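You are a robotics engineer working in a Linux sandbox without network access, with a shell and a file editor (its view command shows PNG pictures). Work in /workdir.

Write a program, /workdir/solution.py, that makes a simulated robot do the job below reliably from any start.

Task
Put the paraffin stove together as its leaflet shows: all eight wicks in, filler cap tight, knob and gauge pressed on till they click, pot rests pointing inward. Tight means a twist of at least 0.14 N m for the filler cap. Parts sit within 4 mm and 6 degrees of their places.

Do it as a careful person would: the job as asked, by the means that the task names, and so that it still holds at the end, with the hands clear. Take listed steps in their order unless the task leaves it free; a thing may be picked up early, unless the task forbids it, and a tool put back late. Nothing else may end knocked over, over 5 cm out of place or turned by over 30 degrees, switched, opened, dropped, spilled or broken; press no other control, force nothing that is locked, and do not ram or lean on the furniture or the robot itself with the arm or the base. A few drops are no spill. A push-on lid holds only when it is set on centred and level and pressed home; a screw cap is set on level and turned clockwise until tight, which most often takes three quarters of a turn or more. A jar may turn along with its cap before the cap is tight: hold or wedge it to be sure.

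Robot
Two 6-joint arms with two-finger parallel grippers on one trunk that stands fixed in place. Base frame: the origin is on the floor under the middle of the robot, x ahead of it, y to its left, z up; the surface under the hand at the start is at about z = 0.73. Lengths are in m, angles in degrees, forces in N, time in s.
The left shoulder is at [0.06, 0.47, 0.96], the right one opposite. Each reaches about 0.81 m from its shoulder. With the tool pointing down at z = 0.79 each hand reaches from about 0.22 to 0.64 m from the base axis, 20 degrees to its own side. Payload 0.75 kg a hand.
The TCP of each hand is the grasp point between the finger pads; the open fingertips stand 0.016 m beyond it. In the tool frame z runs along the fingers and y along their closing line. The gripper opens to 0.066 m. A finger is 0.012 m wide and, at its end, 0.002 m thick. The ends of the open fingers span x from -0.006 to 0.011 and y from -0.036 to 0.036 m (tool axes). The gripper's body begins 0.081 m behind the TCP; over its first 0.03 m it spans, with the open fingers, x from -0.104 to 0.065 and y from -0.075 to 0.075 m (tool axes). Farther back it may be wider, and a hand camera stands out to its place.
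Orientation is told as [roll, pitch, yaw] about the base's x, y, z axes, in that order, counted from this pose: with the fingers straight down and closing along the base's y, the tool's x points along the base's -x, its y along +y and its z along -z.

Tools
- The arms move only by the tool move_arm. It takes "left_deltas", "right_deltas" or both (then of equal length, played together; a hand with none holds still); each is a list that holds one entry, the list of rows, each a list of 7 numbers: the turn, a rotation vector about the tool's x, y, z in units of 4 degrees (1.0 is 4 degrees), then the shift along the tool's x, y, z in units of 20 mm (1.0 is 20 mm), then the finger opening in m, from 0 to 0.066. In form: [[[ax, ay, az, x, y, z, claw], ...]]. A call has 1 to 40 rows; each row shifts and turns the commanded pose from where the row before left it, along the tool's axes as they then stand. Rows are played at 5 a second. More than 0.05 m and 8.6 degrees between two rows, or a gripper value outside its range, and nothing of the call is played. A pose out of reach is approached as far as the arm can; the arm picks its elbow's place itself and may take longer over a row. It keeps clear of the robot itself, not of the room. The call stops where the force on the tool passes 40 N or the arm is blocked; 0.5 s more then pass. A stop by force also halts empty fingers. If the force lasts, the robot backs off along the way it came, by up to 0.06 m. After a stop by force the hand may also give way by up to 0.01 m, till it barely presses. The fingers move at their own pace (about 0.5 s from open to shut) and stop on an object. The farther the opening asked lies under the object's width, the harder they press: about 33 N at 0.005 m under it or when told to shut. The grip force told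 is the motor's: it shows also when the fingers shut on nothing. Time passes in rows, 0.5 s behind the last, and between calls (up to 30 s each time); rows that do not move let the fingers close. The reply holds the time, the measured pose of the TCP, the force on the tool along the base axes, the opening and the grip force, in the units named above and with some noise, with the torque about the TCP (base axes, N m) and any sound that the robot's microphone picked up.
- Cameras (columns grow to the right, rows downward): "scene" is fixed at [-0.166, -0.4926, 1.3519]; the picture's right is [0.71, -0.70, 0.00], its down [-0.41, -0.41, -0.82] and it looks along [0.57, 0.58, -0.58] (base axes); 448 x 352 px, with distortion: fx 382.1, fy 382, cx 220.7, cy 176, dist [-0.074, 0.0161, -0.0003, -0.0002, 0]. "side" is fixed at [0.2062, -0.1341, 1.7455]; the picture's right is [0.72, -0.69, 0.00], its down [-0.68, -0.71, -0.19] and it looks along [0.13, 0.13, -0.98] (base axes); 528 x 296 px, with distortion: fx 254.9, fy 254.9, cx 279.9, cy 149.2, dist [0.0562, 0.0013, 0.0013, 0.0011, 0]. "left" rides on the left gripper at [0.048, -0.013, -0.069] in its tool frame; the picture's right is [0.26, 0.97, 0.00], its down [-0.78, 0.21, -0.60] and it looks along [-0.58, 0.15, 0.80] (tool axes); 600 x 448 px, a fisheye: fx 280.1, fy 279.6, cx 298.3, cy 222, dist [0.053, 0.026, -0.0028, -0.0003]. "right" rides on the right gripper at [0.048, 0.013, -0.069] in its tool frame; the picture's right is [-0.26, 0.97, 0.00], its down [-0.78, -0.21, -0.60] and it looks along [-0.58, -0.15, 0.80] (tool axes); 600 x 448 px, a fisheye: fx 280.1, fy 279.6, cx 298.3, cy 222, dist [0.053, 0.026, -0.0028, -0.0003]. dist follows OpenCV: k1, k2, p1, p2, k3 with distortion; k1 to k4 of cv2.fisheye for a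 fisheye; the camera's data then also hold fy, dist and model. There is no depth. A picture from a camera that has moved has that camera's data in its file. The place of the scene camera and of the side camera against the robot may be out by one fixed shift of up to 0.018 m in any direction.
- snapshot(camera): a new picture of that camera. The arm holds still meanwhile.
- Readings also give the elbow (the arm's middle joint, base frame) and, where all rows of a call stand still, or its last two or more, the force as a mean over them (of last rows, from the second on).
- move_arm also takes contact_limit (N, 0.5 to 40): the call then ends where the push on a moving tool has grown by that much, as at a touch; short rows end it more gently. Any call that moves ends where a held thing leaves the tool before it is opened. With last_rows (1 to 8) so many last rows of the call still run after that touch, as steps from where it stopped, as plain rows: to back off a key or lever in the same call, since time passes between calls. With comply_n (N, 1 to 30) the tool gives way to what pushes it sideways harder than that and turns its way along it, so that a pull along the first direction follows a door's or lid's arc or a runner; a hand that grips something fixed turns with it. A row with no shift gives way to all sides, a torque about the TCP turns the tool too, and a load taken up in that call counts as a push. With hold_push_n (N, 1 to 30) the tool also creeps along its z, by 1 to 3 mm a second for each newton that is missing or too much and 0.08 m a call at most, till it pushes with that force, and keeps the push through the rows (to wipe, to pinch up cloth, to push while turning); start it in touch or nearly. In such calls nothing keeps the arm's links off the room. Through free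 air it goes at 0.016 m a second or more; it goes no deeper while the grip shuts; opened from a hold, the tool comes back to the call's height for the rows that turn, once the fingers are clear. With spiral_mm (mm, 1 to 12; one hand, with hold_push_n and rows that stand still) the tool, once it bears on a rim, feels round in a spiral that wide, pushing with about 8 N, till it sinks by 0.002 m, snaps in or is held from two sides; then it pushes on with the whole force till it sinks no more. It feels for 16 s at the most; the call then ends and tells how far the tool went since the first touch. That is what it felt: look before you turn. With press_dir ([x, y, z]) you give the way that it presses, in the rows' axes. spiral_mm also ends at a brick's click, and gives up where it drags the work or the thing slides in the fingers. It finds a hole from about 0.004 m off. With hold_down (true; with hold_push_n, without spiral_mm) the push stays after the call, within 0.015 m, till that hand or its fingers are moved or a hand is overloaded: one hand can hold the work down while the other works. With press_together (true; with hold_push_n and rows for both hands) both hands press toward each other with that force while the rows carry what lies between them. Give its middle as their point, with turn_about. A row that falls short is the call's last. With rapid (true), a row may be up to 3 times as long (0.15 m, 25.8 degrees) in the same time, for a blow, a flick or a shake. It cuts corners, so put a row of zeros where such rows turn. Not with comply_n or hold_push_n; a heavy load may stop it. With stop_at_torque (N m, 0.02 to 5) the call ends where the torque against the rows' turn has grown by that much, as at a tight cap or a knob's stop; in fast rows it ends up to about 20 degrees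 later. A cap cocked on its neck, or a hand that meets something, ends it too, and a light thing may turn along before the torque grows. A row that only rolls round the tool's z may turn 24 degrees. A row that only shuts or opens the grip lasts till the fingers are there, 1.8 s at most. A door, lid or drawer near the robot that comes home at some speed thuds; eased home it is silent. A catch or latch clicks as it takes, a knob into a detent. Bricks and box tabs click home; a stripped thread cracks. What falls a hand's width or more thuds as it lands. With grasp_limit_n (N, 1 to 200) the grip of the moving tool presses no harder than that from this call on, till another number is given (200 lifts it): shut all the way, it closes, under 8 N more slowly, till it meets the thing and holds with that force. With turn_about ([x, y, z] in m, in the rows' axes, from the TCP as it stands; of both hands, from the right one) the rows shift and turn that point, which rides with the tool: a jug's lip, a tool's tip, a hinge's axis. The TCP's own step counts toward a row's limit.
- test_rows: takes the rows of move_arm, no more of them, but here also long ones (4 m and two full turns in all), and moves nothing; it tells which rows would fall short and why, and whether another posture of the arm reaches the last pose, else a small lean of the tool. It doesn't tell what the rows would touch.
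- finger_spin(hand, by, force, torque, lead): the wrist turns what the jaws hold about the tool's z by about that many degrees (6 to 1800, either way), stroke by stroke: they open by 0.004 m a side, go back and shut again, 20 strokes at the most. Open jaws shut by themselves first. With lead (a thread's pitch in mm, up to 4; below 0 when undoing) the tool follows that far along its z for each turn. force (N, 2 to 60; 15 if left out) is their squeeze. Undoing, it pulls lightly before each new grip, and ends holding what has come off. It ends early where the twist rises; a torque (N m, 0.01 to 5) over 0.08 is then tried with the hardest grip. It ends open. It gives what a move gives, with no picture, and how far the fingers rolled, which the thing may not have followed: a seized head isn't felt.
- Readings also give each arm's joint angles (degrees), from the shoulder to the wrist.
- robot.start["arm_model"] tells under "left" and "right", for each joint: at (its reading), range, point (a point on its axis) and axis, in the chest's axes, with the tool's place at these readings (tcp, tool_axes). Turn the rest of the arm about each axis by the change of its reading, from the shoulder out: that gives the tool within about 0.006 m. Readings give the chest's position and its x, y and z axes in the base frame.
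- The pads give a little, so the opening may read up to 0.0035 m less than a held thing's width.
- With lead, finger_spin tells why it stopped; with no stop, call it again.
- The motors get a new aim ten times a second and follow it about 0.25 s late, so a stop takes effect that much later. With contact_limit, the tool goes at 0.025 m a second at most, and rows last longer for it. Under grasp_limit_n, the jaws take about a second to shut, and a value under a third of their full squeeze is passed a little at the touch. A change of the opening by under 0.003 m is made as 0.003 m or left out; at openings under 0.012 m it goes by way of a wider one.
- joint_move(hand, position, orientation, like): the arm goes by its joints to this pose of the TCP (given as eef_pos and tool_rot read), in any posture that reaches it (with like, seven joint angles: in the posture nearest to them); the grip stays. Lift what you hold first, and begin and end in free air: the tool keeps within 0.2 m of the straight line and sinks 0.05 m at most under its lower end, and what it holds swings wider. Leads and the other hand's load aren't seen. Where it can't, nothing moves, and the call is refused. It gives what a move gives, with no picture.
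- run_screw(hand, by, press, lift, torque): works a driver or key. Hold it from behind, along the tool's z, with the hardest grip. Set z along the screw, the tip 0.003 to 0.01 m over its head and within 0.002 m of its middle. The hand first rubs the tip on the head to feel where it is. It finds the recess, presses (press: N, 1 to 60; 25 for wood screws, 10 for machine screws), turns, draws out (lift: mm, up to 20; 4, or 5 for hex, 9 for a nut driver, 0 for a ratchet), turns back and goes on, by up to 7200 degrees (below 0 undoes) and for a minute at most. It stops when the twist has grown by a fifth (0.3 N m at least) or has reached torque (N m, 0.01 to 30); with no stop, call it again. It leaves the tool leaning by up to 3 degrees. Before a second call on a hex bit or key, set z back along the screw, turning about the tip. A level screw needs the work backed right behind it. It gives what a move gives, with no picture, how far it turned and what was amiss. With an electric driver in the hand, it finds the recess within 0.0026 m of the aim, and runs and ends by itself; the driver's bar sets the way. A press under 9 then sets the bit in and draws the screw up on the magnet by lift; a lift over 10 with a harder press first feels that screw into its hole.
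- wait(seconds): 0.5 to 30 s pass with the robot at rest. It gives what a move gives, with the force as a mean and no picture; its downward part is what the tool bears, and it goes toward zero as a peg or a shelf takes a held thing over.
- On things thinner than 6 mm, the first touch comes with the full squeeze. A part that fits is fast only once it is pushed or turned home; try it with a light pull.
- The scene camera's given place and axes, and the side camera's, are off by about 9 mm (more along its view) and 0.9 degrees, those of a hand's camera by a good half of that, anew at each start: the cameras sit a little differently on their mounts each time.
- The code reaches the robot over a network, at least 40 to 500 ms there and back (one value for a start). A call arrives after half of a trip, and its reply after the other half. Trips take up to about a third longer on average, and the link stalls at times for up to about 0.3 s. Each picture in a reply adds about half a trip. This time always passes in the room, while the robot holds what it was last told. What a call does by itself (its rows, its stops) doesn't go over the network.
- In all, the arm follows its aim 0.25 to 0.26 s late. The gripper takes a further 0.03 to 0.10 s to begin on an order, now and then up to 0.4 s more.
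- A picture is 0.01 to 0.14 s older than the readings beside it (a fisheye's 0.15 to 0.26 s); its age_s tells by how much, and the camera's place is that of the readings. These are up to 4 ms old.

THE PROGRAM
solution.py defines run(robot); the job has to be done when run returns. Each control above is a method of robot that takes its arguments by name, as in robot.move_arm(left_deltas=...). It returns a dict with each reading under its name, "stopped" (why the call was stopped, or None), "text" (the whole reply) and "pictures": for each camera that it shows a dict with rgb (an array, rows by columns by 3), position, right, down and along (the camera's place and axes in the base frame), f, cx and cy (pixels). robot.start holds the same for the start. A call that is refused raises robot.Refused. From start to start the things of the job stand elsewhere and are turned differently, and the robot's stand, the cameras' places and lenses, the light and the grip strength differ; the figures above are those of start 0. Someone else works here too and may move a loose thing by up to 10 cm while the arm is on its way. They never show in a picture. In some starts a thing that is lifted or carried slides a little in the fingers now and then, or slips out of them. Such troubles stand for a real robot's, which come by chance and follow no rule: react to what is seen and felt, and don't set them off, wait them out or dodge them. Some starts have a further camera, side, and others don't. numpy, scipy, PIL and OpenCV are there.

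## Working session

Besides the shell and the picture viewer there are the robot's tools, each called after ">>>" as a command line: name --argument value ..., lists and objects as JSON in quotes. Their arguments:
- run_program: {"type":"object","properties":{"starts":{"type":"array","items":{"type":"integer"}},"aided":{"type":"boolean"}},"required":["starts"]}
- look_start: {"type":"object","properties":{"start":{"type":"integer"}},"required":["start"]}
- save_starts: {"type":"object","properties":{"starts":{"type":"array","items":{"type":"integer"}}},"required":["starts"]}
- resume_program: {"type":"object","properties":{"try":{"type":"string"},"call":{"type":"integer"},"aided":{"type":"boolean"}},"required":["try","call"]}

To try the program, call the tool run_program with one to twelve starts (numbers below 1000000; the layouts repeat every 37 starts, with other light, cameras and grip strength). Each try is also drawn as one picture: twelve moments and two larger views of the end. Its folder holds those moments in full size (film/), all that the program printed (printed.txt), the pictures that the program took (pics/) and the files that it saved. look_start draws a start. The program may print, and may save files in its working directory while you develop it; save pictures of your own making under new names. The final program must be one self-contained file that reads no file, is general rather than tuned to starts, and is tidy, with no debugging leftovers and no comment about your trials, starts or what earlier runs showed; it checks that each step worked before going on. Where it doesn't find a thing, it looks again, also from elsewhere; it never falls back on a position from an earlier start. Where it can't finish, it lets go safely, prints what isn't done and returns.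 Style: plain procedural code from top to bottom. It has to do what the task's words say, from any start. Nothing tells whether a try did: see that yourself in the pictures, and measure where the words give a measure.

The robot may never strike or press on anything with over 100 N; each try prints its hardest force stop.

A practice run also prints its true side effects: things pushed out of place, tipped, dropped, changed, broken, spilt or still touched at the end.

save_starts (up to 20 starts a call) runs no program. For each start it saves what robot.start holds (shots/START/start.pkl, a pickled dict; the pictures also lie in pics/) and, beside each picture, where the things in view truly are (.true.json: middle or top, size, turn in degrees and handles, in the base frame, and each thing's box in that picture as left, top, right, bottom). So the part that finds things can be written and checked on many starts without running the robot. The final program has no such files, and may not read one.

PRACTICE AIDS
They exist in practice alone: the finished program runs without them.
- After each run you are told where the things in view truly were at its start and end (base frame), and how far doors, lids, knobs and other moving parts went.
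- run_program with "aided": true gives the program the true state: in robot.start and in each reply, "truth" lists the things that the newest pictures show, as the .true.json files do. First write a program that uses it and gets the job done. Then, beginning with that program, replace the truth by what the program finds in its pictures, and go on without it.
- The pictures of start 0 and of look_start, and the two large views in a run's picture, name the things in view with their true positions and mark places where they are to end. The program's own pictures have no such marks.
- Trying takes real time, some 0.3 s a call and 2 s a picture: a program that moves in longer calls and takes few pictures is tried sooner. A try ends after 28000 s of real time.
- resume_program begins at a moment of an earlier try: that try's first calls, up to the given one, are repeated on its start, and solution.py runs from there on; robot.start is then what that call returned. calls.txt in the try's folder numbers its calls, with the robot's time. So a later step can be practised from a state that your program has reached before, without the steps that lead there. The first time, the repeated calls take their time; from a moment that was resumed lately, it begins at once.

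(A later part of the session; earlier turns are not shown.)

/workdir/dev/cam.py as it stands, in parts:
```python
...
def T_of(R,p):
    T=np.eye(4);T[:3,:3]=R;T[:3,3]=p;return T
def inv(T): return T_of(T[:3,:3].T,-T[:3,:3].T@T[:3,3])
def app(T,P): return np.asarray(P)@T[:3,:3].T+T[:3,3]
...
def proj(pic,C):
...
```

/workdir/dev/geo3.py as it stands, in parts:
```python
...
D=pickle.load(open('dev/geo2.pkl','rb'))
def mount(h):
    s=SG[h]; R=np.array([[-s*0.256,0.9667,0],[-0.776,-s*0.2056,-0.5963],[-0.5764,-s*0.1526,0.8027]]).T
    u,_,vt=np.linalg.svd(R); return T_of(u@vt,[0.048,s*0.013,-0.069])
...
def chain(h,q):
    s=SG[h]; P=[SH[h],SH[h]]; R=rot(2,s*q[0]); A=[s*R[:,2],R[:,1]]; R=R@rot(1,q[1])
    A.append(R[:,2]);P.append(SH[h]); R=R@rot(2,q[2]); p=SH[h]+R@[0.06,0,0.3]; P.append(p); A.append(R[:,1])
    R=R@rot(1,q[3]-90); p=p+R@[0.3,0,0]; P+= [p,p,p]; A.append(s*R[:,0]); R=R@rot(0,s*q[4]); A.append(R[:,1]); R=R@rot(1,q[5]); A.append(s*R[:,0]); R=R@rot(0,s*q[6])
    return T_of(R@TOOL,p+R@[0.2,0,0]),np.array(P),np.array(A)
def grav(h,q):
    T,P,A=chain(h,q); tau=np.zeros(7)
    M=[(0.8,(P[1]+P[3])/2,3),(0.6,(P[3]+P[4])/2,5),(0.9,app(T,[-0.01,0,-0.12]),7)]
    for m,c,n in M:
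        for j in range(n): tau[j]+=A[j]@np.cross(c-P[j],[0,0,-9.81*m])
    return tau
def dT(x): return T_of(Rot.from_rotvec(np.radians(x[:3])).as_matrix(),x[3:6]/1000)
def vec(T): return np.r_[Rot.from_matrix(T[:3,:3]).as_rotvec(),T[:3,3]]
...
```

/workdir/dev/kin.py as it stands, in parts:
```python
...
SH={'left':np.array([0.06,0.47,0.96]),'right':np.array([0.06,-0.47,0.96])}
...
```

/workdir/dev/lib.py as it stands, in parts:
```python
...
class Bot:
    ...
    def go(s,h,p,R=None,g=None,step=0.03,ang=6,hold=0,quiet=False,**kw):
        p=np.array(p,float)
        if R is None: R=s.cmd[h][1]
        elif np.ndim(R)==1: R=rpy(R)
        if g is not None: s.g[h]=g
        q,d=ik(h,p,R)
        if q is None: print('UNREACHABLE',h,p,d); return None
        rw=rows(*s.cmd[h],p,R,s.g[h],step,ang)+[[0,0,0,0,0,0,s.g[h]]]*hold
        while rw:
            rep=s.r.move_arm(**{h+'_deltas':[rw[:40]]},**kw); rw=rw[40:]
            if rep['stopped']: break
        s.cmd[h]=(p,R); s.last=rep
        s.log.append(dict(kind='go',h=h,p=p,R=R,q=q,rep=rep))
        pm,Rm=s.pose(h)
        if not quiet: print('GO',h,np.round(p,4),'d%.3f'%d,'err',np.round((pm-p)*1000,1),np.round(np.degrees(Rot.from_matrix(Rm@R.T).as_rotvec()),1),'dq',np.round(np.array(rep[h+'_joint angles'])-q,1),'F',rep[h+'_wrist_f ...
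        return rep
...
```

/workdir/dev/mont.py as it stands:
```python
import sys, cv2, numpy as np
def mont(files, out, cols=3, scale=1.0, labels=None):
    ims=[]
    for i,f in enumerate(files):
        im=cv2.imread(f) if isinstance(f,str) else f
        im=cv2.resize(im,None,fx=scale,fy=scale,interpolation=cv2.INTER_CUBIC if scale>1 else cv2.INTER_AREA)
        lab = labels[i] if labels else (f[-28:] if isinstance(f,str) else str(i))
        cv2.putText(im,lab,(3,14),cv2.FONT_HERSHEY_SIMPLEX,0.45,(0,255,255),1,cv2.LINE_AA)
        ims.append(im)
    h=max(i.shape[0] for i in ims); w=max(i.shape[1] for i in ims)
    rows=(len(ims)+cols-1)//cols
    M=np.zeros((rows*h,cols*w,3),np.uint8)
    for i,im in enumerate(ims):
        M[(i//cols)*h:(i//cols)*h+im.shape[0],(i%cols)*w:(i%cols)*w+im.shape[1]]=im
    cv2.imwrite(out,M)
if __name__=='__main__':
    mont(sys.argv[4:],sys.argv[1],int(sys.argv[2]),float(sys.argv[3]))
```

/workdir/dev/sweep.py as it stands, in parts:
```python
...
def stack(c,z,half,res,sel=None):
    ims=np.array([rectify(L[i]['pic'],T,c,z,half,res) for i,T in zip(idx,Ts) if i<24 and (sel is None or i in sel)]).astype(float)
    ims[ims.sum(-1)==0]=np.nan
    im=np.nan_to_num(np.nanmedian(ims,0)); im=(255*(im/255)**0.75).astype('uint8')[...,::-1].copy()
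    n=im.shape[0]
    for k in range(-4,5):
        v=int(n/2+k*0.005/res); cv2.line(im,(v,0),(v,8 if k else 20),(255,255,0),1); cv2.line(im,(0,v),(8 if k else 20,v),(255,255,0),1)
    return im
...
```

```bash
cd /workdir; cat > dev/geo4.py <<'E'
from geo3 import *
for mode in sys.argv[1:]:
 print('MODE',mode); tot=0
 for s,L in D.items():
  for h in SH:
    M=mount(h); S=[l for l in L if l['h']==h and l['fr']>0.25][:24]; TT=S[0]['TT']
    for l in S:
        l['Tt']=l['Tn']@inv(M); l['T0']=chain(h,l['q'])[0]; l['L']=np.linalg.cholesky(np.linalg.inv(np.linalg.inv(l['H'])*0.3**2*4+np.diag([1e-7]*3+[1e-8]*3))).T
    def pred(x,l):
        T=chain(h,l['q']+x[:7])[0]@inv(l['T0'])@l['Tt']
        if mode=='base': T[:3,3]+=x[19:22]/1000
        if mode=='alpha': T[:3,3]+=x[19]*0.2*(l['Tt'][:3,3]-T[:3,3])
        if mode=='sep': T[:3,3]+=chain(h,l['q']+x[:7]+np.r_[x[19:21],0,x[21:24],0]/3)[0][:3,3]-chain(h,l['q']+x[:7])[0][:3,3]
        if mode=='len':
            _,P,A=chain(h,l['q']); T[:3,3]+=(x[19]*(P[3]-P[1])/0.3+x[20]*(P[4]-P[3])/0.3)/1000
        if mode=='brot': T=T_of(np.eye(3),SH[h])@dT(np.r_[x[19:22]/5,0,0,0])@T_of(np.eye(3),-SH[h])@T
        return dT(x[13:19])@inv(TT)@T@dT(x[7:13])@M
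    def res(x):
        r=np.concatenate([l['L']@vec(pred(x,l)@inv(inv(TT)@l['T'])) for l in S]); r=np.sign(r)*np.sqrt(2*(np.sqrt(1+r*r)-1))
        return np.r_[r,x[:7]/[3,3,.01,3,3,3,5],x[7:13]/[.6,.6,.6,4,4,6],x[13:19]/[.01,.01,.3,.3,.3,.1],x[19:]/6]
    o=least_squares(res,np.zeros(24)); x=o.x; tot+=o.cost
    e=np.array([(app(inv(pred(x,l)),[0,0,.09])-app(inv(inv(TT)@l['T']),[0,0,.09]))*1000 for l in S])
    print(s,h[0],'cost %.0f'%o.cost,'dq',x[:7],'cam',x[7:13],'tank',x[15:18],'ex',x[19:],'rms',e.std(0))
 print(tot)
E
cd /workdir; time python3 dev/geo4.py none base alpha sep len brot | cut -c1-230
```

```text
MODE none
17 l cost 83 dq [ 0.26  0.05 -0.   -0.22 -0.2  -0.04  4.42] cam [ 0.02  0.01 -0.11  4.36  2.26 -2.28] tank [0.66 0.47 0.65] ex [0. 0. 0. 0. 0.] rms [0.22 0.23 0.32]
17 r cost 86 dq [ 0.84  0.47 -0.   -0.61 -2.25 -0.08  1.29] cam [-0.32 -0.98 -0.08  0.98  5.84 -9.  ] tank [ 0.4  -0.54  0.31] ex [0. 0. 0. 0. 0.] rms [0.16 0.28 0.44]
28 l cost 113 dq [-0.49 -0.22  0.    0.21  1.73 -1.15 -0.93] cam [ 0.63 -0.21  0.01  3.61 -0.84 -5.96] tank [-0.25 -1.2  -0.87] ex [0. 0. 0. 0. 0.] rms [0.45 0.25 0.37]
28 r cost 213 dq [-1.1  -0.17  0.    0.1   1.56  1.94 -2.94] cam [-0.93 -0.1   0.01 -8.87 -3.87  4.21] tank [ 0.19 -2.35  2.41] ex [0. 0. 0. 0. 0.] rms [0.52 0.31 0.46]
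4 l cost 73 dq [-1.03 -0.2   0.    0.21  2.54  0.18 -1.65] cam [ 0.43 -0.13 -0.06  2.57  3.58 -1.17] tank [-0.51  0.78  0.6 ] ex [0. 0. 0. 0. 0.] rms [0.21 0.19 0.34]
4 r cost 156 dq [ 0.91  0.34  0.   -0.02 -1.5  -2.12 -1.32] cam [-0.04 -0.59 -0.09  4.78 -1.69 -3.85] tank [-0.84  1.34 -1.73] ex [0. 0. 0. 0. 0.] rms [0.28 0.47 0.58]
21 l cost 65 dq [ 1.15  0.09  0.   -0.1  -2.68 -0.74  0.  ] cam [-0.79  0.17  0.24  2.22  0.66 -9.89] tank [ 0.52 -0.26 -0.4 ] ex [0. 0. 0. 0. 0.] rms [0.16 0.2  0.25]
21 r cost 271 dq [-0.64 -0.13  0.   -0.18  2.84 -0.75 -3.84] cam [ -1.34   0.24  -0.28   4.87  -2.88 -10.85] tank [-0.14  1.6  -1.26] ex [0. 0. 0. 0. 0.] rms [0.42 0.63 0.82]
24 l cost 147 dq [ 0.4  -0.03  0.    0.3  -0.15 -2.05 -3.45] cam [ 0.07  0.45 -0.04  1.6   2.84  3.6 ] tank [ 0.45 -1.9  -1.86] ex [0. 0. 0. 0. 0.] rms [0.31 0.25 0.29]
24 r cost 112 dq [-0.49  0.17  0.01 -0.36  1.36  0.74 -2.92] cam [  0.03  -0.35  -0.     5.07  -2.06 -10.21] tank [ 0.24  0.12 -0.09] ex [0. 0. 0. 0. 0.] rms [0.21 0.31 0.33]
3 l cost 104 dq [ 0.64  0.25 -0.   -0.42 -1.57  0.04  1.63] cam [ 0.01 -0.02 -0.17  2.5   0.28 -5.73] tank [0.21 0.25 0.27] ex [0. 0. 0. 0. 0.] rms [0.28 0.27 0.77]
3 r cost 320 dq [ 0.07 -0.03 -0.    0.14  1.72 -2.96  3.2 ] cam [ -0.3   -0.69   0.19   5.13  -4.09 -11.93] tank [-0.68 -2.22  2.31] ex [0. 0. 0. 0. 0.] rms [0.52 0.75 0.6 ]
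1743.6707130095697
MODE base
17 l cost 68 dq [-0.29 -0.06  0.   -0.34 -0.2   0.07  4.41] cam [-0.02 -0.   -0.11  4.38  2.1  -2.72] tank [ 0.14 -0.01  0.01] ex [-4.58 -3.09 -2.19  0.    0.  ] rms [0.17 0.22 0.31]
17 r cost 78 dq [ 1.14  0.31 -0.   -0.64 -2.26 -0.03  1.3 ] cam [-0.31 -0.93 -0.09  0.77  5.88 -9.12] tank [ 0.11 -0.01 -0.01] ex [ 2.24 -2.79 -2.3   0.    0.  ] rms [0.16 0.28 0.45]
28 l cost 90 dq [-0.31 -0.11  0.    0.13  1.73 -1.23 -0.9 ] cam [ 0.61 -0.2   0.06  3.5  -0.79 -4.98] tank [-0.06 -0.01  0.  ] ex [0.07 3.42 1.3  0.   0.  ] rms [0.43 0.22 0.36]
28 r cost 111 dq [-0.95 -0.14  0.    0.22  1.56  2.04 -2.85] cam [-0.89 -0.19 -0.11 -8.53 -3.61  3.36] tank [ 0.03 -0.01  0.01] ex [4.87 2.52 0.36 0.   0.  ] rms [0.42 0.23 0.37]
4 l cost 63 dq [-0.64 -0.26  0.    0.24  2.55  0.23 -1.65] cam [ 0.43 -0.15 -0.06  2.64  3.58 -1.51] tank [-0.12 -0.    0.01] ex [ 4.38  1.85 -0.65  0.    0.  ] rms [0.16 0.19 0.35]
4 r cost 101 dq [ 0.27  0.23  0.    0.01 -1.48 -2.3  -1.4 ] cam [ 0.01 -0.44 -0.02  4.07 -1.39 -2.71] tank [-0.19 -0.01 -0.02] ex [-7.89  1.9  -0.18  0.    0.  ] rms [0.25 0.4  0.57]
21 l cost 62 dq [ 0.74  0.08  0.   -0.12 -2.68 -0.74  0.02] cam [-0.79  0.18  0.26  2.17  0.64 -9.78] tank [ 0.11  0.01 -0.01] ex [-3.44 -2.84 -0.13  0.    0.  ] rms [0.16 0.2  0.26]
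21 r cost 171 dq [-0.75 -0.39  0.   -0.51  2.82 -0.88 -3.83] cam [-1.25  0.55 -0.33  3.65 -2.5  -8.79] tank [-0.05  0.01 -0.01] ex [-5.29 -4.27 -4.19  0.    0.  ] rms [0.25 0.54 0.78]
24 l cost 71 dq [ 0.03  0.16  0.    0.26 -0.17 -2.25 -3.41] cam [0.06 0.49 0.03 1.4  2.93 5.23] tank [ 0.12 -0.   -0.02] ex [-6.12 -0.02  2.95  0.    0.  ] rms [0.15 0.22 0.32]
24 r cost 109 dq [-0.3  -0.01  0.01 -0.34  1.37  0.8  -2.93] cam [  0.04  -0.34   0.01   5.01  -2.01 -10.4 ] tank [0.06 0.   0.  ] ex [ 1.6  -1.62 -2.    0.    0.  ] rms [0.21 0.3  0.33]
3 l cost 86 dq [ 0.48 -0.1   0.   -0.5  -1.57  0.23  1.65] cam [-0.05  0.05 -0.17  2.27  0.13 -6.53] tank [ 0.05 -0.    0.  ] ex [-1.48 -1.14 -4.93  0.    0.  ] rms [0.24 0.27 0.77]
3 r cost 85 dq [-0.43 -0.14  0.   -0.23  1.7  -3.33  3.33] cam [-0.26 -0.19  0.08  3.06 -3.88 -8.31] tank [-0.18 -0.01  0.03] ex [-11.34  -3.29  -1.81   0.     0.  ] rms [0.16 0.3  0.5 ]
1093.120700195937
MODE alpha
17 l cost 80 dq [ 0.34  0.09 -0.   -0.33 -0.2  -0.02  4.52] cam [-0.02 -0.02 -0.09  4.43  2.15 -2.31] tank [0.66 0.4  0.73] ex [1.88 0.   0.   0.   0.  ] rms [0.21 0.24 0.35]
17 r cost 85 dq [ 0.91  0.51 -0.   -0.66 -2.34 -0.09  1.41] cam [-0.34 -0.97 -0.09  0.92  5.77 -8.93] tank [ 0.41 -0.51  0.31] ex [0.56 0.   0.   0.   0.  ] rms [0.16 0.28 0.44]
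28 l cost 113 dq [-0.49 -0.22  0.    0.22  1.73 -1.14 -0.92] cam [ 0.63 -0.21  0.01  3.61 -0.83 -5.95] tank [-0.25 -1.21 -0.87] ex [-0.06  0.    0.    0.    0.  ] rms [0.45 0.25 0.37]
28 r cost 199 dq [-1.35 -0.47  0.    0.34  1.66  2.14 -3.22] cam [-0.89 -0.2  -0.03 -8.57 -3.66  4.87] tank [ 0.17 -2.03  2.25] ex [1.4 0.  0.  0.  0. ] rms [0.52 0.31 0.44]
4 l cost 73 dq [-1.03 -0.2   0.    0.21  2.55  0.18 -1.66] cam [ 0.43 -0.13 -0.06  2.57  3.57 -1.18] tank [-0.51  0.77  0.59] ex [0.05 0.   0.   0.   0.  ] rms [0.21 0.19 0.34]
4 r cost 144 dq [ 1.09  0.5  -0.   -0.08 -1.6  -2.37 -1.2 ] cam [-0.06 -0.46  0.02  4.3  -1.74 -4.11] tank [-0.82  1.08 -1.39] ex [1.2 0.  0.  0.  0. ] rms [0.28 0.49 0.56]
21 l cost 65 dq [ 1.15  0.09  0.   -0.1  -2.66 -0.73 -0.01] cam [-0.79  0.17  0.24  2.23  0.66 -9.89] tank [ 0.52 -0.26 -0.41] ex [-0.06  0.    0.    0.    0.  ] rms [0.16 0.21 0.25]
21 r cost 242 dq [-0.84  0.01  0.   -0.5   3.35 -0.77 -4.46] cam [ -1.07   0.2   -0.21   5.    -2.03 -11.39] tank [-0.31  1.58 -1.21] ex [2.03 0.   0.   0.   0.  ] rms [0.44 0.65 0.88]
24 l cost 147 dq [ 0.39 -0.03  0.    0.3  -0.15 -2.04 -3.46] cam [ 0.08  0.44 -0.05  1.63  2.85  3.63] tank [ 0.45 -1.92 -1.88] ex [-0.1  0.   0.   0.   0. ] rms [0.3  0.25 0.29]
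24 r cost 105 dq [-0.6   0.16  0.   -0.41  1.53  0.85 -3.16] cam [  0.07  -0.4   -0.01   5.2   -1.94 -10.03] tank [ 0.17  0.33 -0.06] ex [1.53 0.   0.   0.   0.  ] rms [0.22 0.32 0.39]
3 l cost 103 dq [ 0.7   0.27  0.   -0.46 -1.62  0.05  1.71] cam [ 0.01 -0.01 -0.18  2.45  0.3  -5.66] tank [0.19 0.21 0.26] ex [0.66 0.   0.   0.   0.  ] rms [0.28 0.27 0.78]
3 r cost 277 dq [ 0.16  0.41 -0.   -0.34  2.03 -3.35  3.05] cam [ -0.17  -0.38   0.08   4.01  -3.76 -13.01] tank [-0.91 -1.94  2.1 ] ex [1.87 0.   0.   0.   0.  ] rms [0.54 0.74 0.6 ]
1633.911569916483
MODE sep
17 l cost 75 dq [ 0.2  -0.02 -0.   -0.26 -0.17 -0.03  4.36] cam [-0.06  0.03 -0.11  4.29  1.99 -2.67] tank [0.67 0.37 0.53] ex [ 0.24  0.4   0.08 -0.34  0.4 ] rms [0.2  0.22 0.34]
17 r cost 77 dq [ 0.69  0.27 -0.   -0.54 -2.31 -0.08  1.2 ] cam [-0.35 -0.91 -0.07  0.72  5.77 -9.2 ] tank [ 0.45 -0.41  0.22] ex [ 0.58  0.77 -0.3   0.13  0.5 ] rms [0.17 0.28 0.42]
28 l cost 110 dq [-0.53 -0.08  0.    0.19  1.69 -1.29 -0.94] cam [ 0.64 -0.18  0.01  3.53 -0.81 -5.9 ] tank [-0.26 -1.15 -0.82] ex [ 0.14 -0.42 -0.05  0.24  0.72] rms [0.44 0.26 0.38]
28 r cost 191 dq [-1.15 -0.35  0.    0.04  1.72  2.32 -3.09] cam [-0.85 -0.2  -0.01 -8.56 -3.62  4.46] tank [ 0.1  -1.96  2.01] ex [ 0.31  0.17  0.7  -1.35 -2.71] rms [0.48 0.29 0.47]
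4 l cost 71 dq [-1.11 -0.16  0.    0.12  2.54  0.2  -1.72] cam [ 0.42 -0.11 -0.07  2.49  3.55 -1.22] tank [-0.52  0.78  0.6 ] ex [ 0.33 -0.1   0.25 -0.18  0.04] rms [0.19 0.18 0.34]
4 r cost 142 dq [ 1.12  0.45  0.    0.12 -1.57 -2.49 -1.21] cam [-0.03 -0.47  0.    4.29 -1.63 -4.01] tank [-0.85  1.04 -1.37] ex [-0.83 -0.2  -0.66  0.85  2.2 ] rms [0.27 0.49 0.54]
21 l cost 62 dq [ 1.26  0.07  0.   -0.04 -2.67 -0.69  0.08] cam [-0.76  0.11  0.21  2.42  0.76 -9.67] tank [ 0.52 -0.35 -0.51] ex [-0.42 -0.02 -0.16  0.21 -0.44] rms [0.16 0.18 0.23]
21 r cost 227 dq [-0.36 -0.07  0.   -0.54  3.18 -1.02 -3.94] cam [ -1.04   0.39  -0.32   4.23  -2.   -11.79] tank [-0.38  1.25 -1.02] ex [-0.94  0.72  0.1  -2.06  3.39] rms [0.47 0.68 0.98]
24 l cost 122 dq [ 0.23  0.26  0.    0.44 -0.24 -2.44 -3.57] cam [ 0.14  0.51 -0.03  1.48  3.14  3.98] tank [ 0.44 -1.75 -1.72] ex [ 0.57 -0.9  -0.67  0.52  1.68] rms [0.22 0.23 0.36]
24 r cost 84 dq [-0.15  0.01  0.   -0.27  1.63  0.74 -2.91] cam [  0.16  -0.32  -0.05   4.85  -1.72 -10.28] tank [-0.02 -0.08  0.08] ex [-1.27  0.36  0.01 -1.27  0.07] rms [0.21 0.27 0.38]
3 l cost 91 dq [ 0.53  0.04  0.   -0.44 -1.62  0.08  1.56] cam [-0.08  0.1  -0.18  1.97 -0.04 -5.88] tank [0.19 0.17 0.19] ex [0.42 0.72 0.08 0.22 0.47] rms [0.24 0.27 0.83]
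3 r cost 269 dq [ 0.26  0.37 -0.   -0.12  1.84 -3.66  3.2 ] cam [ -0.28  -0.29   0.14   3.68  -4.15 -12.98] tank [-0.85 -1.84  1.96] ex [-0.66 -0.14 -0.77 -0.73  5.77] rms [0.52 0.73 0.67]
1522.0914022353995
MODE len
17 l cost 79 dq [ 0.26  0.   -0.   -0.21 -0.2  -0.06  4.4 ] cam [ 0.    0.01 -0.13  4.39  2.21 -2.42] tank [0.66 0.21 0.35] ex [-0.67 -0.15  0.    0.    0.  ] rms [0.22 0.25 0.31]
17 r cost 83 dq [ 0.84  0.45 -0.   -0.6  -2.25 -0.15  1.27] cam [-0.31 -0.94 -0.07  0.84  5.86 -9.  ] tank [ 0.41 -0.16  0.06] ex [-0.55 -0.46  0.    0.    0.  ] rms [0.17 0.28 0.43]
28 l cost 87 dq [-0.48 -0.26  0.    0.27  1.72 -1.32 -0.98] cam [ 0.58 -0.19 -0.02  3.52 -0.93 -5.68] tank [-0.23 -0.25 -0.16] ex [-0.74 -1.57  0.    0.    0.  ] rms [0.41 0.17 0.37]
28 r cost 153 dq [-1.09 -0.01  0.   -0.04  1.56  2.18 -2.9 ] cam [-0.87 -0.15 -0.04 -8.71 -3.58  4.38] tank [ 0.18 -0.89  0.93] ex [1.89 2.03 0.   0.   0.  ] rms [0.53 0.24 0.52]
4 l cost 72 dq [-1.03 -0.18  0.    0.21  2.54  0.19 -1.66] cam [ 0.43 -0.14 -0.06  2.58  3.59 -1.14] tank [-0.51  0.63  0.5 ] ex [0.34 0.03 0.   0.   0.  ] rms [0.21 0.19 0.35]
4 r cost 113 dq [ 0.9   0.11  0.    0.2  -1.5  -2.44 -1.38] cam [-0.02 -0.41 -0.02  4.07 -1.53 -3.43] tank [-0.79  0.33 -0.51] ex [-1.64 -1.97  0.    0.    0.  ] rms [0.32 0.44 0.49]
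21 l cost 64 dq [ 1.16  0.07  0.   -0.09 -2.68 -0.75  0.02] cam [-0.79  0.17  0.25  2.22  0.64 -9.95] tank [ 0.51 -0.13 -0.24] ex [-0.37 -0.07  0.    0.    0.  ] rms [0.17 0.2  0.24]
21 r cost 192 dq [-0.63 -0.22  0.   -0.31  2.82 -1.24 -3.91] cam [-1.28  0.57 -0.24  3.66 -2.7  -9.86] tank [-0.15  0.39 -0.33] ex [-4.09 -2.86  0.    0.    0.  ] rms [0.41 0.54 0.72]
24 l cost 98 dq [ 0.43 -0.1   0.    0.37 -0.19 -2.27 -3.32] cam [0.02 0.48 0.06 1.54 2.8  3.61] tank [ 0.46 -0.61 -0.64] ex [-1.44 -1.93  0.    0.    0.  ] rms [0.3  0.19 0.32]
24 r cost 111 dq [-0.5   0.13  0.01 -0.38  1.37  0.75 -2.92] cam [  0.03  -0.34   0.     5.04  -2.05 -10.23] tank [ 0.25  0.08 -0.05] ex [-0.77  0.3   0.    0.    0.  ] rms [0.21 0.32 0.35]
3 l cost 95 dq [ 0.66  0.14 -0.   -0.39 -1.6  -0.06  1.63] cam [-0.05  0.05 -0.2   2.25  0.07 -5.67] tank [ 0.2  -0.26 -0.23] ex [-1.67 -0.21  0.    0.    0.  ] rms [0.29 0.27 0.72]
3 r cost 150 dq [ 0.07 -0.23  0.    0.05  1.7  -3.6   3.37] cam [ -0.3   -0.21   0.06   3.38  -4.11 -10.88] tank [-0.64 -0.76  0.84] ex [-5.54 -3.97  0.    0.    0.  ] rms [0.48 0.39 0.41]
1297.2598902295863
MODE brot
17 l cost 81 dq [ 0.2  -0.07 -0.   -0.23 -0.21 -0.02  4.39] cam [ 0.01 -0.03 -0.11  4.49  2.22 -2.28] tank [0.65 0.44 0.61] ex [ 0.03  0.78 -0.16  0.    0.  ] rms [0.22 0.22 0.31]
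17 r cost 76 dq [ 0.76  0.07  0.   -0.52 -2.21 -0.08  1.36] cam [-0.41 -0.96 -0.12  0.9   5.58 -8.64] tank [ 0.32 -0.35  0.19] ex [-2.   -0.08  0.6   0.    0.  ] rms [0.18 0.28 0.45]
28 l cost 112 dq [-0.42 -0.44  0.    0.24  1.74 -1.13 -0.91] cam [ 0.65 -0.2   0.03  3.55 -0.78 -5.86] tank [-0.23 -1.11 -0.8 ] ex [0.88 0.31 0.33 0.   0.  ] rms [0.46 0.25 0.37]
28 r cost 181 dq [-0.98  0.81  0.    0.13  1.51  1.76 -3.04] cam [-0.88  0.02  0.07 -9.16 -3.71  3.68] tank [ 0.26 -1.95  2.  ] ex [ 4.07 -2.39 -0.79  0.    0.  ] rms [0.45 0.34 0.53]
4 l cost 65 dq [-0.88  0.4  -0.    0.16  2.53  0.13 -1.63] cam [ 0.41 -0.12 -0.07  2.55  3.49 -1.41] tank [-0.53  0.52  0.42] ex [-1.92 -1.82  0.7   0.    0.  ] rms [0.18 0.2  0.35]
4 r cost 153 dq [ 0.78 -0.07  0.    0.01 -1.47 -2.08 -1.32] cam [-0.06 -0.61 -0.08  4.87 -1.73 -3.56] tank [-0.83  1.24 -1.61] ex [-1.51  0.99  0.63  0.    0.  ] rms [0.28 0.47 0.59]
21 l cost 63 dq [ 0.99 -0.2   0.   -0.08 -2.67 -0.7  -0.01] cam [-0.76  0.15  0.23  2.26  0.72 -9.78] tank [ 0.52 -0.13 -0.24] ex [ 0.86  0.98 -0.79  0.    0.  ] rms [0.15 0.21 0.24]
21 r cost 202 dq [-0.63 -1.92 -0.   -0.24  2.72 -0.54 -4.08] cam [-1.16 -0.1  -0.2   6.01 -2.37 -9.72] tank [ 0.04  1.45 -1.12] ex [-3.93  8.59 -0.51  0.    0.  ] rms [0.27 0.55 0.77]
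24 l cost 138 dq [ 0.37 -0.56  0.    0.36 -0.13 -2.01 -3.44] cam [ 0.14  0.47 -0.03  1.54  3.02  3.92] tank [ 0.54 -1.7  -1.69] ex [ 2.24  0.94 -0.29  0.    0.  ] rms [0.27 0.25 0.32]
24 r cost 68 dq [-0.49 -0.    0.   -0.29  1.28  0.72 -3.04] cam [  0.21  -0.35  -0.02   5.05  -1.53 -10.05] tank [0.32 0.03 0.01] ex [ 1.43  2.35 -0.39  0.    0.  ] rms [0.16 0.21 0.29]
3 l cost 104 dq [ 0.54  0.25  0.   -0.42 -1.57  0.03  1.63] cam [-0.   -0.03 -0.16  2.56  0.26 -5.71] tank [0.19 0.27 0.3 ] ex [-0.2   0.2  -0.44  0.    0.  ] rms [0.29 0.27 0.78]
3 r cost 267 dq [ 0.02 -2.27 -0.    0.22  1.66 -2.77  3.14] cam [ -0.35  -0.81   0.17   5.57  -4.25 -10.87] tank [-0.61 -1.93  2.01] ex [-5.88  8.44 -0.01  0.    0.  ] rms [0.36 0.7  0.63]
1510.2873329978177
real	1m43.181s
user	1m43.308s
sys	0m0.044s
```

```bash
cd /workdir; cat > /tmp/f.py <<'E'
import sys,pickle; sys.path.insert(0,'/workdir/dev')
from mont import mont
import numpy as np,cv2
L=[l for l in pickle.load(open('runs/008_start17/log.pkl','rb')) if l['kind']=='snap']
g=lambda im:(255*(im/255.)**0.55).astype('u1')[...,::-1].copy()
for i in (0,1,2,3,4): print(L[i]['rep']['left_grip_width'],L[39+i]['rep']['right_grip_width'])
mont([g(L[i]['pic']['rgb'])[120:] for i in (4,1,7,43)],'v/a.png',2,1.6)
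E
python3 /tmp/f.py
```

```text
0.0449 0.0449
0.0281 0.0281
0.0119 0.0119
0.0 0.0
0.0657 0.066
```

View /workdir/v/a.png

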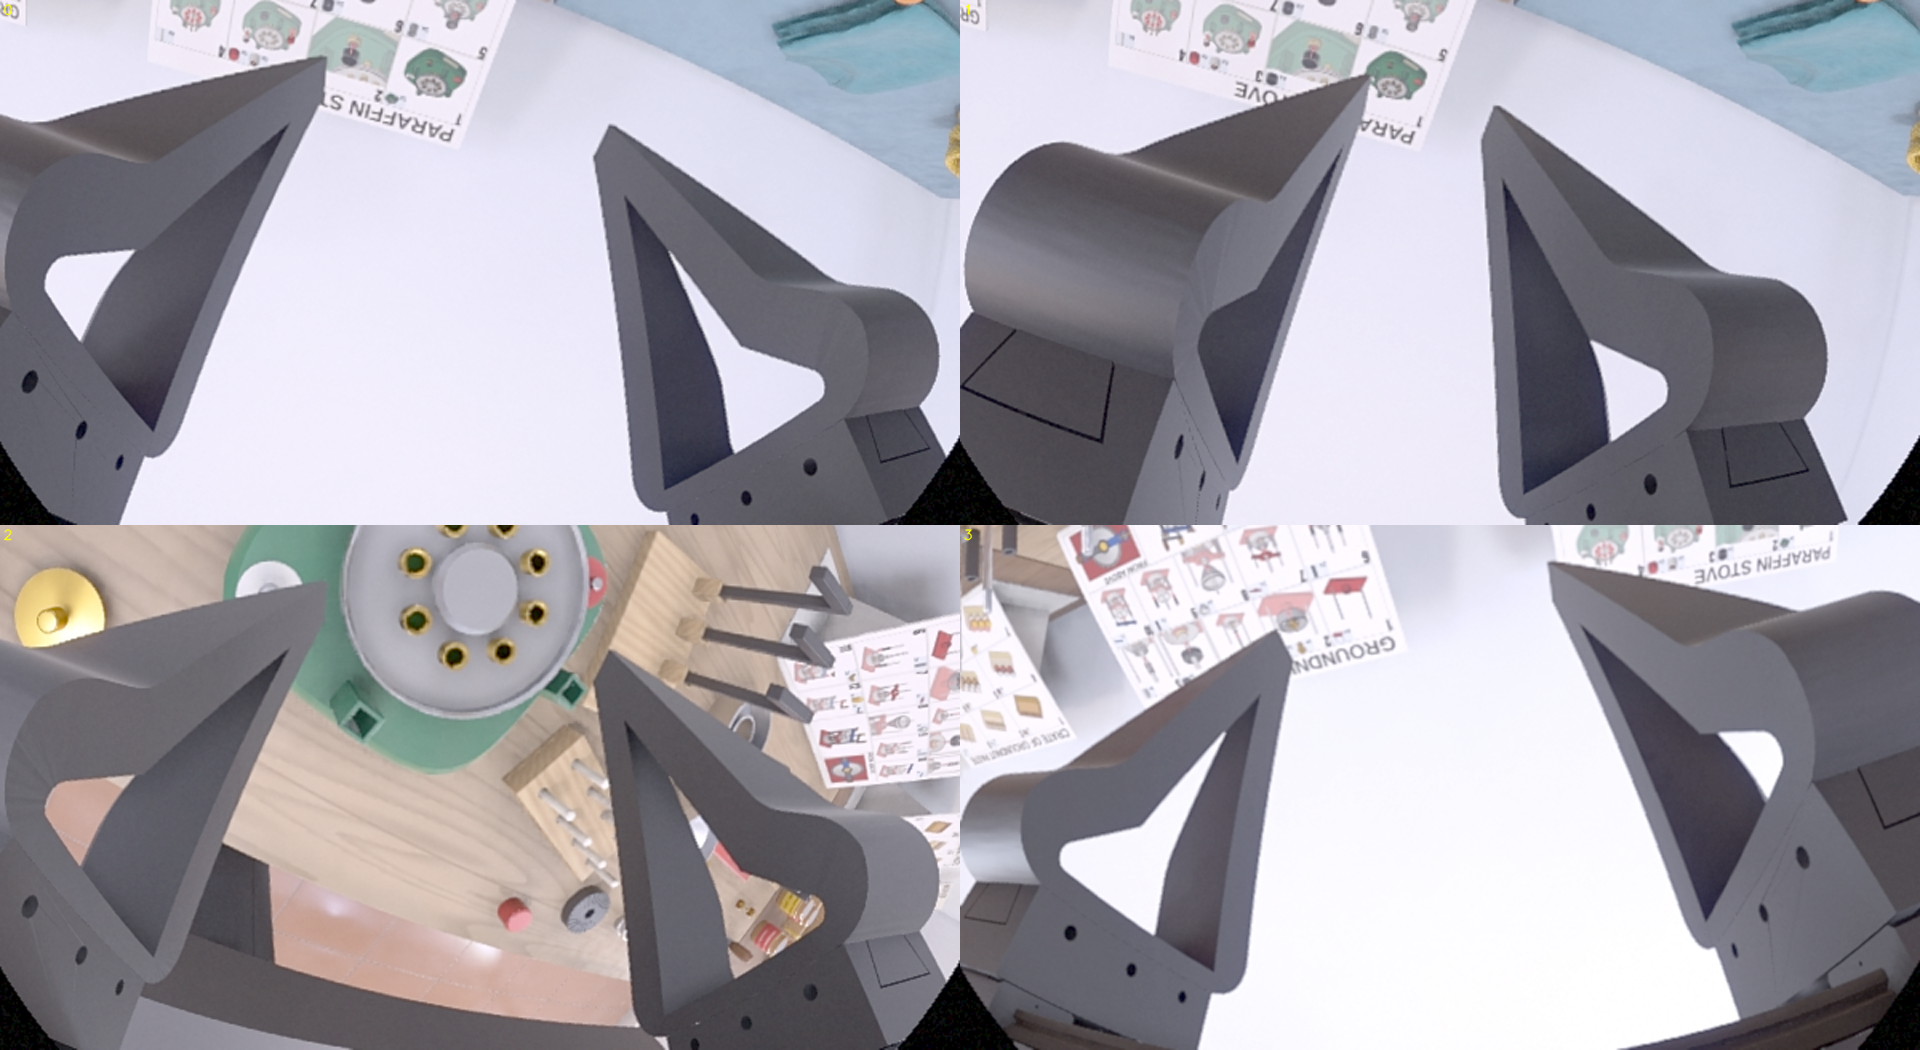

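```bash
cd /workdir; cat > dev/geo5.py <<'E'
from geo3 import *
out={}
for s,L in D.items():
  for h in SH:
    M=mount(h); S=[l for l in L if l['h']==h and l['fr']>0.25][:24]; TT=S[0]['TT']
    for l in S:
        l['Tt']=l['Tn']@inv(M); l['T0']=chain(h,l['q'])[0]; l['L']=np.linalg.cholesky(np.linalg.inv(np.linalg.inv(l['H'])*0.3**2*4+np.diag([1e-7]*3+[1e-8]*3))).T
    def pred(x,l):
        T=chain(h,l['q']+x[:7])[0]@inv(l['T0'])@l['Tt']; T[:3,3]+=x[19:22]/1000
        return dT(x[13:19])@inv(TT)@T@dT(x[7:13])@M
    def res(x):
        r=np.concatenate([l['L']@vec(pred(x,l)@inv(inv(TT)@l['T'])) for l in S]); r=np.sign(r)*np.sqrt(2*(np.sqrt(1+r*r)-1))
        return np.r_[r,x[:7]/[3,3,.01,3,3,3,5],x[7:13]/[.6,.6,.6,4,4,6],x[13:19]/[.01,.01,.3,.3,.3,.1],x[19:]/6]
    o=least_squares(res,np.zeros(22)); x=o.x
    out[s,h]=dict(x=x,M=dT(x[7:13])@M,sd=np.sqrt(np.diag(np.linalg.inv(o.jac.T@o.jac))))
print(out[s,h]['sd'])
pickle.dump(out,open('dev/geo5.pkl','wb'))
E
python3 dev/geo5.py; cat > /tmp/f.py <<'E'
import sys,pickle; sys.path.insert(0,'/workdir/dev')
from mont import mont
from cam import *
C=pickle.load(open('dev/geo5.pkl','rb')); ims=[]; lab=[]
for s in (17,28,4,21):
  L=[l for l in pickle.load(open(f'runs/008_start{s}/log.pkl','rb')) if l['kind']=='snap']
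  for h,i,sg in (('left',4,1),('right',43,-1)):
    p=L[i]['pic']; w=L[i]['rep'][h+'_grip_width']; M=C[s,h]['M']
    X,Z=np.meshgrid(np.arange(-50,50,0.2),np.arange(-95,25,0.2))
    P=np.stack([X,0*X+sg*w*500,Z],-1)/1000; uv=proj(p,app(inv(M),P)).astype('f4')
    im=cv2.remap((255*(p['rgb']/255.)**0.55).astype('u1')[...,::-1].copy(),uv[...,0],uv[...,1],cv2.INTER_CUBIC)
    for k in range(-90,30,10): cv2.line(im,(0,(k+95)*5),(500,(k+95)*5),(0,0,255) if k==0 else (0,160,0),1)
    for k in range(-50,50,10): cv2.line(im,((k+50)*5,0),((k+50)*5,600),(0,0,255) if k==0 else (0,160,0),1)
    ims.append(im); lab.append(f'{s}{h}')
mont(ims,'v/a.png',4,0.9,lab)
E
python3 /tmp/f.py
```

```text
[0.26 0.08 0.01 0.06 0.02 0.05 0.59 0.04 0.04 0.59 0.18 0.17 0.27 0.01 0.01 0.26 0.3  0.3  0.1  2.24 2.17 0.75]
```

View /workdir/v/a.png

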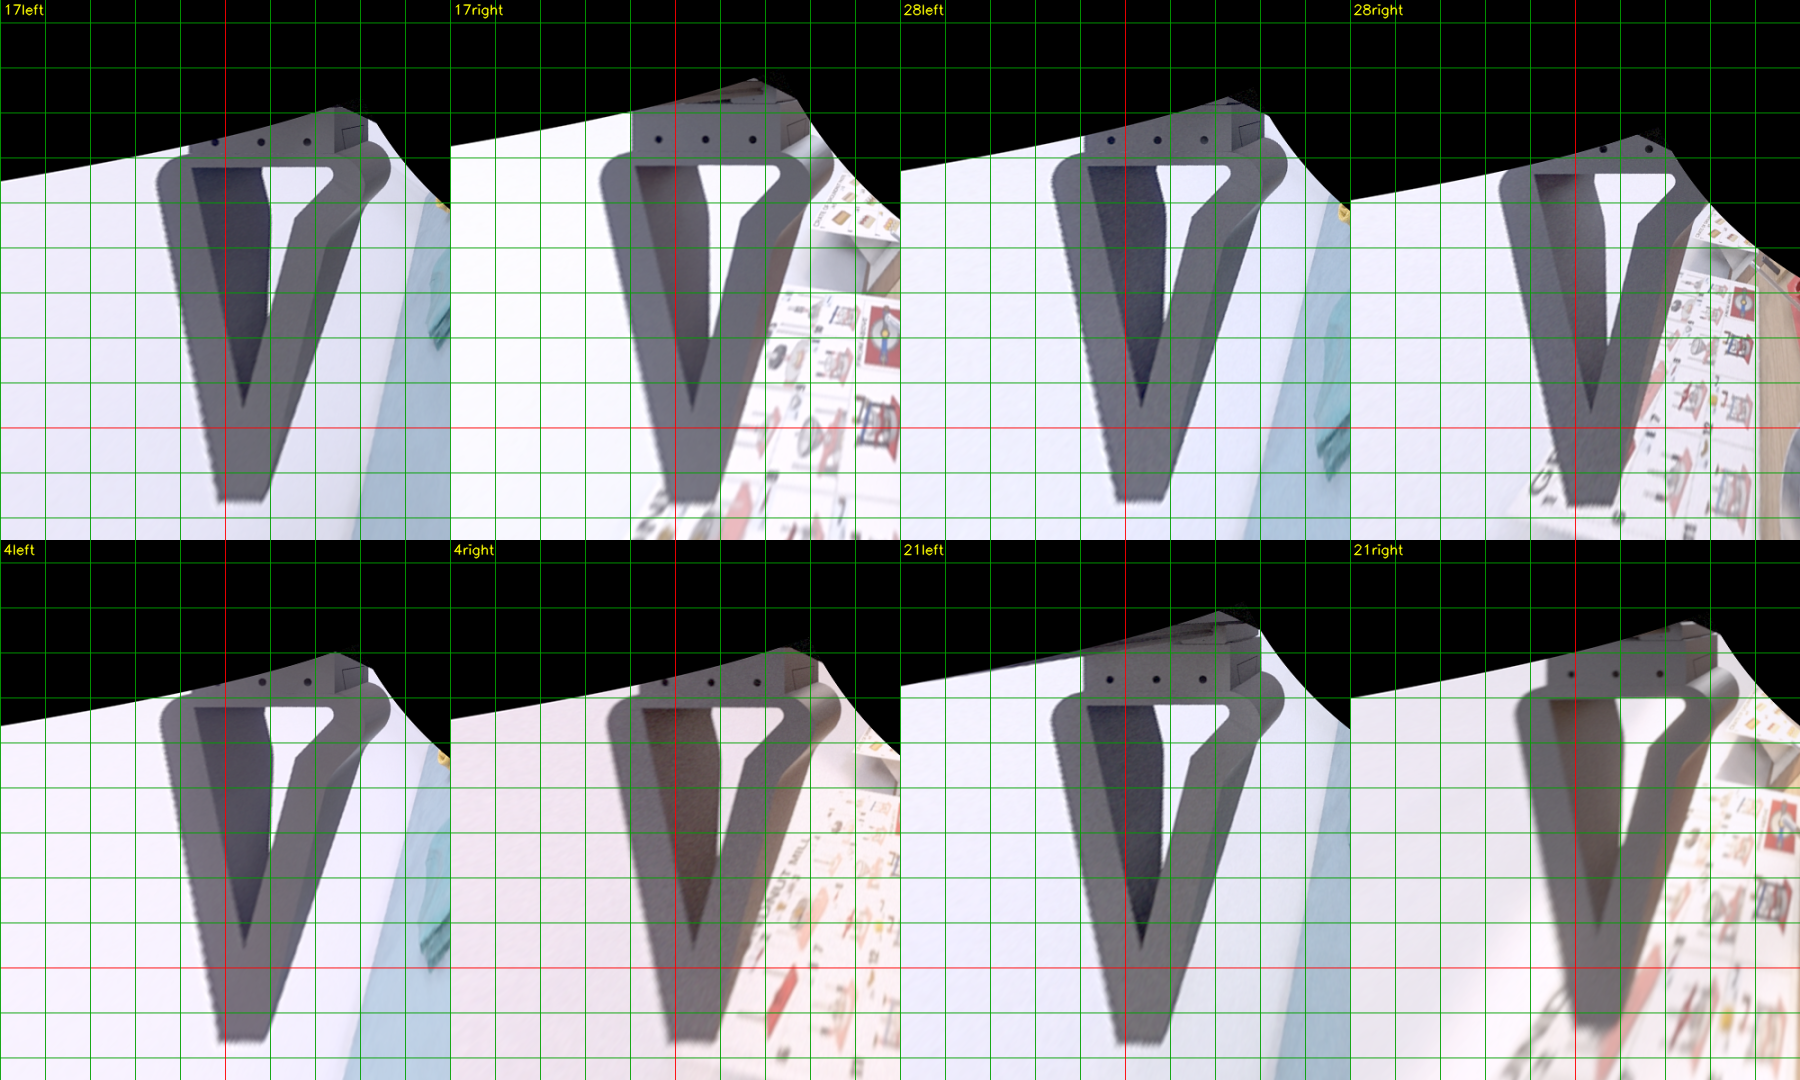

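```bash
cd /workdir; cat > dev/fr1.py <<'E'
from geo3 import *
from lib import ik
import matplotlib; matplotlib.use('Agg'); import matplotlib.pyplot as plt
fig,ax=plt.subplots(3,6,figsize=(20,11))
for s in (17,28,4,21,24,3):
  L=[l for l in pickle.load(open(f'runs/008_start{s}/log.pkl','rb')) if l['kind']=='go']
  for h in SH:
    S=[l for l in L if l['h']==h]; q=np.array([l['rep'][h+'_joint angles'] for l in S]); qc=np.array([l['q'] for l in S])
    W=np.array([np.r_[l['rep'][h+'_wrist_force'],l['rep'][h+'_ft_torque']] for l in S]); tau=[];G=[]
    for a,w in zip(q,W):
        T,P,A=chain(h,a); tau.append([A[j]@(w[3:]+np.cross(T[:3,3]-P[j],w[:3])) for j in range(7)]); G.append(grav(h,a))
    tau=np.array(tau); G=np.array(G); mv=np.diff(q,axis=0,prepend=q[:1]); o=[]
    for k,j in enumerate((0,1,3,4,5,6)):
        lag=(qc-q)[:,j]; m=np.abs(mv[:,j])>0.7
        ax[0,k].plot(lag,tau[:,j],'.',ms=2); ax[1,k].plot(np.clip(mv[:,j],-20,20),lag,'.',ms=2); ax[2,k].plot(G[m,j],lag[m],'.',ms=2)
        o.append('%5.2f/%5.2f k%5.2f'%(np.median(lag[m&(mv[:,j]>0)]),np.median(lag[m&(mv[:,j]<0)]),np.polyfit(lag,tau[:,j],1)[0]))
    print(s,h[0],' | '.join(o))
plt.tight_layout(); plt.savefig('v/a.png',dpi=90)
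E
python3 dev/fr1.py
```

```text
Traceback (most recent call last):
  File "/workdir/dev/fr1.py", line 3, in <module>
    import matplotlib; matplotlib.use('Agg'); import matplotlib.pyplot as plt
    ^^^^^^^^^^^^^^^^^
ModuleNotFoundError: No module named 'matplotlib'
```

```bash
cd /workdir; cat > dev/plot.py <<'E'
import numpy as np, cv2
COL=[(200,60,0),(0,0,220),(0,150,0),(180,0,180),(0,140,200),(90,90,90),(200,200,0),(0,0,0)]
def plot(series,title='',size=(320,300),line=False):
    im=np.full((size[1],size[0],3),255,np.uint8)
    X=np.concatenate([np.ravel(s[0]) for s in series]); Y=np.concatenate([np.ravel(s[1]) for s in series])
    x0,x1,y0,y1=X.min(),X.max()+1e-9,Y.min(),Y.max()+1e-9
    f=lambda x,y:(int(35+(x-x0)/(x1-x0)*(size[0]-45)),int(size[1]-20-(y-y0)/(y1-y0)*(size[1]-45)))
    def ticks(a,b):
        st=10**np.floor(np.log10((b-a)/2)); st*=2 if (b-a)/st>9 else 1; st*=2.5 if (b-a)/st>9 else 1
        return np.arange(np.ceil(a/st),np.floor(b/st)+1)*st
    for t in ticks(x0,x1): cv2.line(im,f(t,y0),f(t,y1),(225,225,225)); cv2.putText(im,'%g'%round(t,5),(f(t,y0)[0]-8,size[1]-5),0,0.33,(0,0,0))
    for t in ticks(y0,y1): cv2.line(im,f(x0,t),f(x1,t),(225,225,225)); cv2.putText(im,'%g'%round(t,5),(1,f(x0,t)[1]+3),0,0.33,(0,0,0))
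    for k,(x,y) in enumerate(series):
        pts=[f(a,b) for a,b in zip(np.ravel(x),np.ravel(y))]
        for p in pts: cv2.circle(im,p,1,COL[k%8],-1)
        if line: cv2.polylines(im,[np.array(pts)],False,COL[k%8],1,cv2.LINE_AA)
    cv2.putText(im,title,(40,14),0,0.45,(0,0,0)); return im
def grid(ims,cols,out='v/a.png'):
    while len(ims)%cols: ims=ims+[ims[0]*0]
    cv2.imwrite(out,np.vstack([np.hstack(ims[i:i+cols]) for i in range(0,len(ims),cols)]))
E
python3 - <<'E'
s=open('/workdir/dev/fr1.py').read()
s=s.replace("import matplotlib; matplotlib.use('Agg'); import matplotlib.pyplot as plt\nfig,ax=plt.subplots(3,6,figsize=(20,11))","from plot import *\nax=[[] for _ in range(18)]")
s=s.replace("ax[0,k].plot(lag,tau[:,j],'.',ms=2); ax[1,k].plot(np.clip(mv[:,j],-20,20),lag,'.',ms=2); ax[2,k].plot(G[m,j],lag[m],'.',ms=2)","ax[k].append((lag,tau[:,j])); ax[6+k].append((np.clip(mv[:,j],-20,20),lag)); ax[12+k].append((G[m,j],lag[m]))")
s=s.replace("plt.tight_layout(); plt.savefig('v/a.png',dpi=90)","grid([plot(a,['tau/lag','lag/move','lag/grav'][i//6]+str(i%6)) for i,a in enumerate(ax)],6)")
open('/workdir/dev/fr1.py','w').write(s)
E
python3 dev/fr1.py
```

```text
17 l  0.34/ 0.05 k 0.23 |  0.57/-1.24 k-0.07 |  0.38/-0.75 k-1.77 | -0.35/-0.32 k-0.09 |  0.35/-0.03 k 0.32 |  0.38/ 0.55 k-0.02
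17 r  0.13/-0.15 k-0.35 |  0.26/-1.95 k 0.03 |  0.74/-0.10 k-1.31 |  0.16/-0.30 k-0.16 |  0.02/-0.53 k 0.90 |  0.21/-0.07 k-0.03
28 l  0.21/-0.08 k-0.61 |  0.54/-1.48 k-0.01 |  0.48/-0.37 k-1.66 | -0.05/-0.31 k 0.01 |  0.04/-0.39 k 0.10 |  0.26/ 0.01 k-0.03
28 r  0.07/-0.24 k-0.33 |  0.15/-1.72 k-0.17 |  0.52/-0.28 k-1.82 |  0.43/ 0.01 k-0.08 |  0.17/-0.23 k 0.06 |  0.08/-0.27 k 0.02
4 l  0.13/-0.06 k-0.31 |  0.62/-1.41 k 0.17 |  0.45/-0.43 k-3.12 | -0.17/-0.40 k 0.05 |  0.21/-0.34 k 1.31 |  0.27/ 0.11 k-0.02
4 r  0.04/-0.15 k-0.24 |  0.39/-1.87 k 0.10 |  0.62/-0.26 k-2.93 |  0.28/-0.02 k-0.10 |  0.11/-0.39 k 1.19 |  0.11/-0.07 k-0.04
21 l  0.15/ 0.03 k-0.15 |  0.61/-1.26 k-0.09 |  0.27/-0.57 k-2.40 | -0.35/-0.37 k-0.02 |  0.37/-0.43 k 0.21 |  0.23/ 0.31 k-0.01
21 r  0.18/-0.18 k-1.27 |  0.44/-2.11 k-0.17 |  0.83/ 0.09 k-1.58 |  0.09/-0.23 k-0.15 | -0.27/-0.51 k 0.51 |  0.24/-0.11 k 0.03
24 l  0.21/-0.02 k-0.23 |  0.25/-1.65 k-0.02 |  0.57/ 0.11 k-1.63 | -0.32/-0.42 k 0.01 | -0.18/-0.48 k-0.18 |  0.27/ 0.00 k-0.00
24 r  0.07/-0.09 k-0.68 |  0.19/-1.87 k-0.13 |  0.54/-0.01 k-1.84 |  0.32/-0.03 k-0.22 | -0.09/-0.38 k 0.26 |  0.18/-0.29 k-0.01
3 l  0.21/-0.01 k-0.56 |  0.73/-1.23 k 0.05 |  0.04/-0.73 k-2.78 | -0.34/-0.35 k 0.02 |  0.50/ 0.05 k 0.27 |  0.35/-0.19 k-0.00
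3 r  0.02/-0.23 k-0.92 |  0.20/-1.98 k 0.11 |  0.68/ 0.14 k-2.37 |  0.12/-0.16 k-0.10 | -0.15/-0.57 k 0.20 |  0.21/-0.36 k-0.02
```

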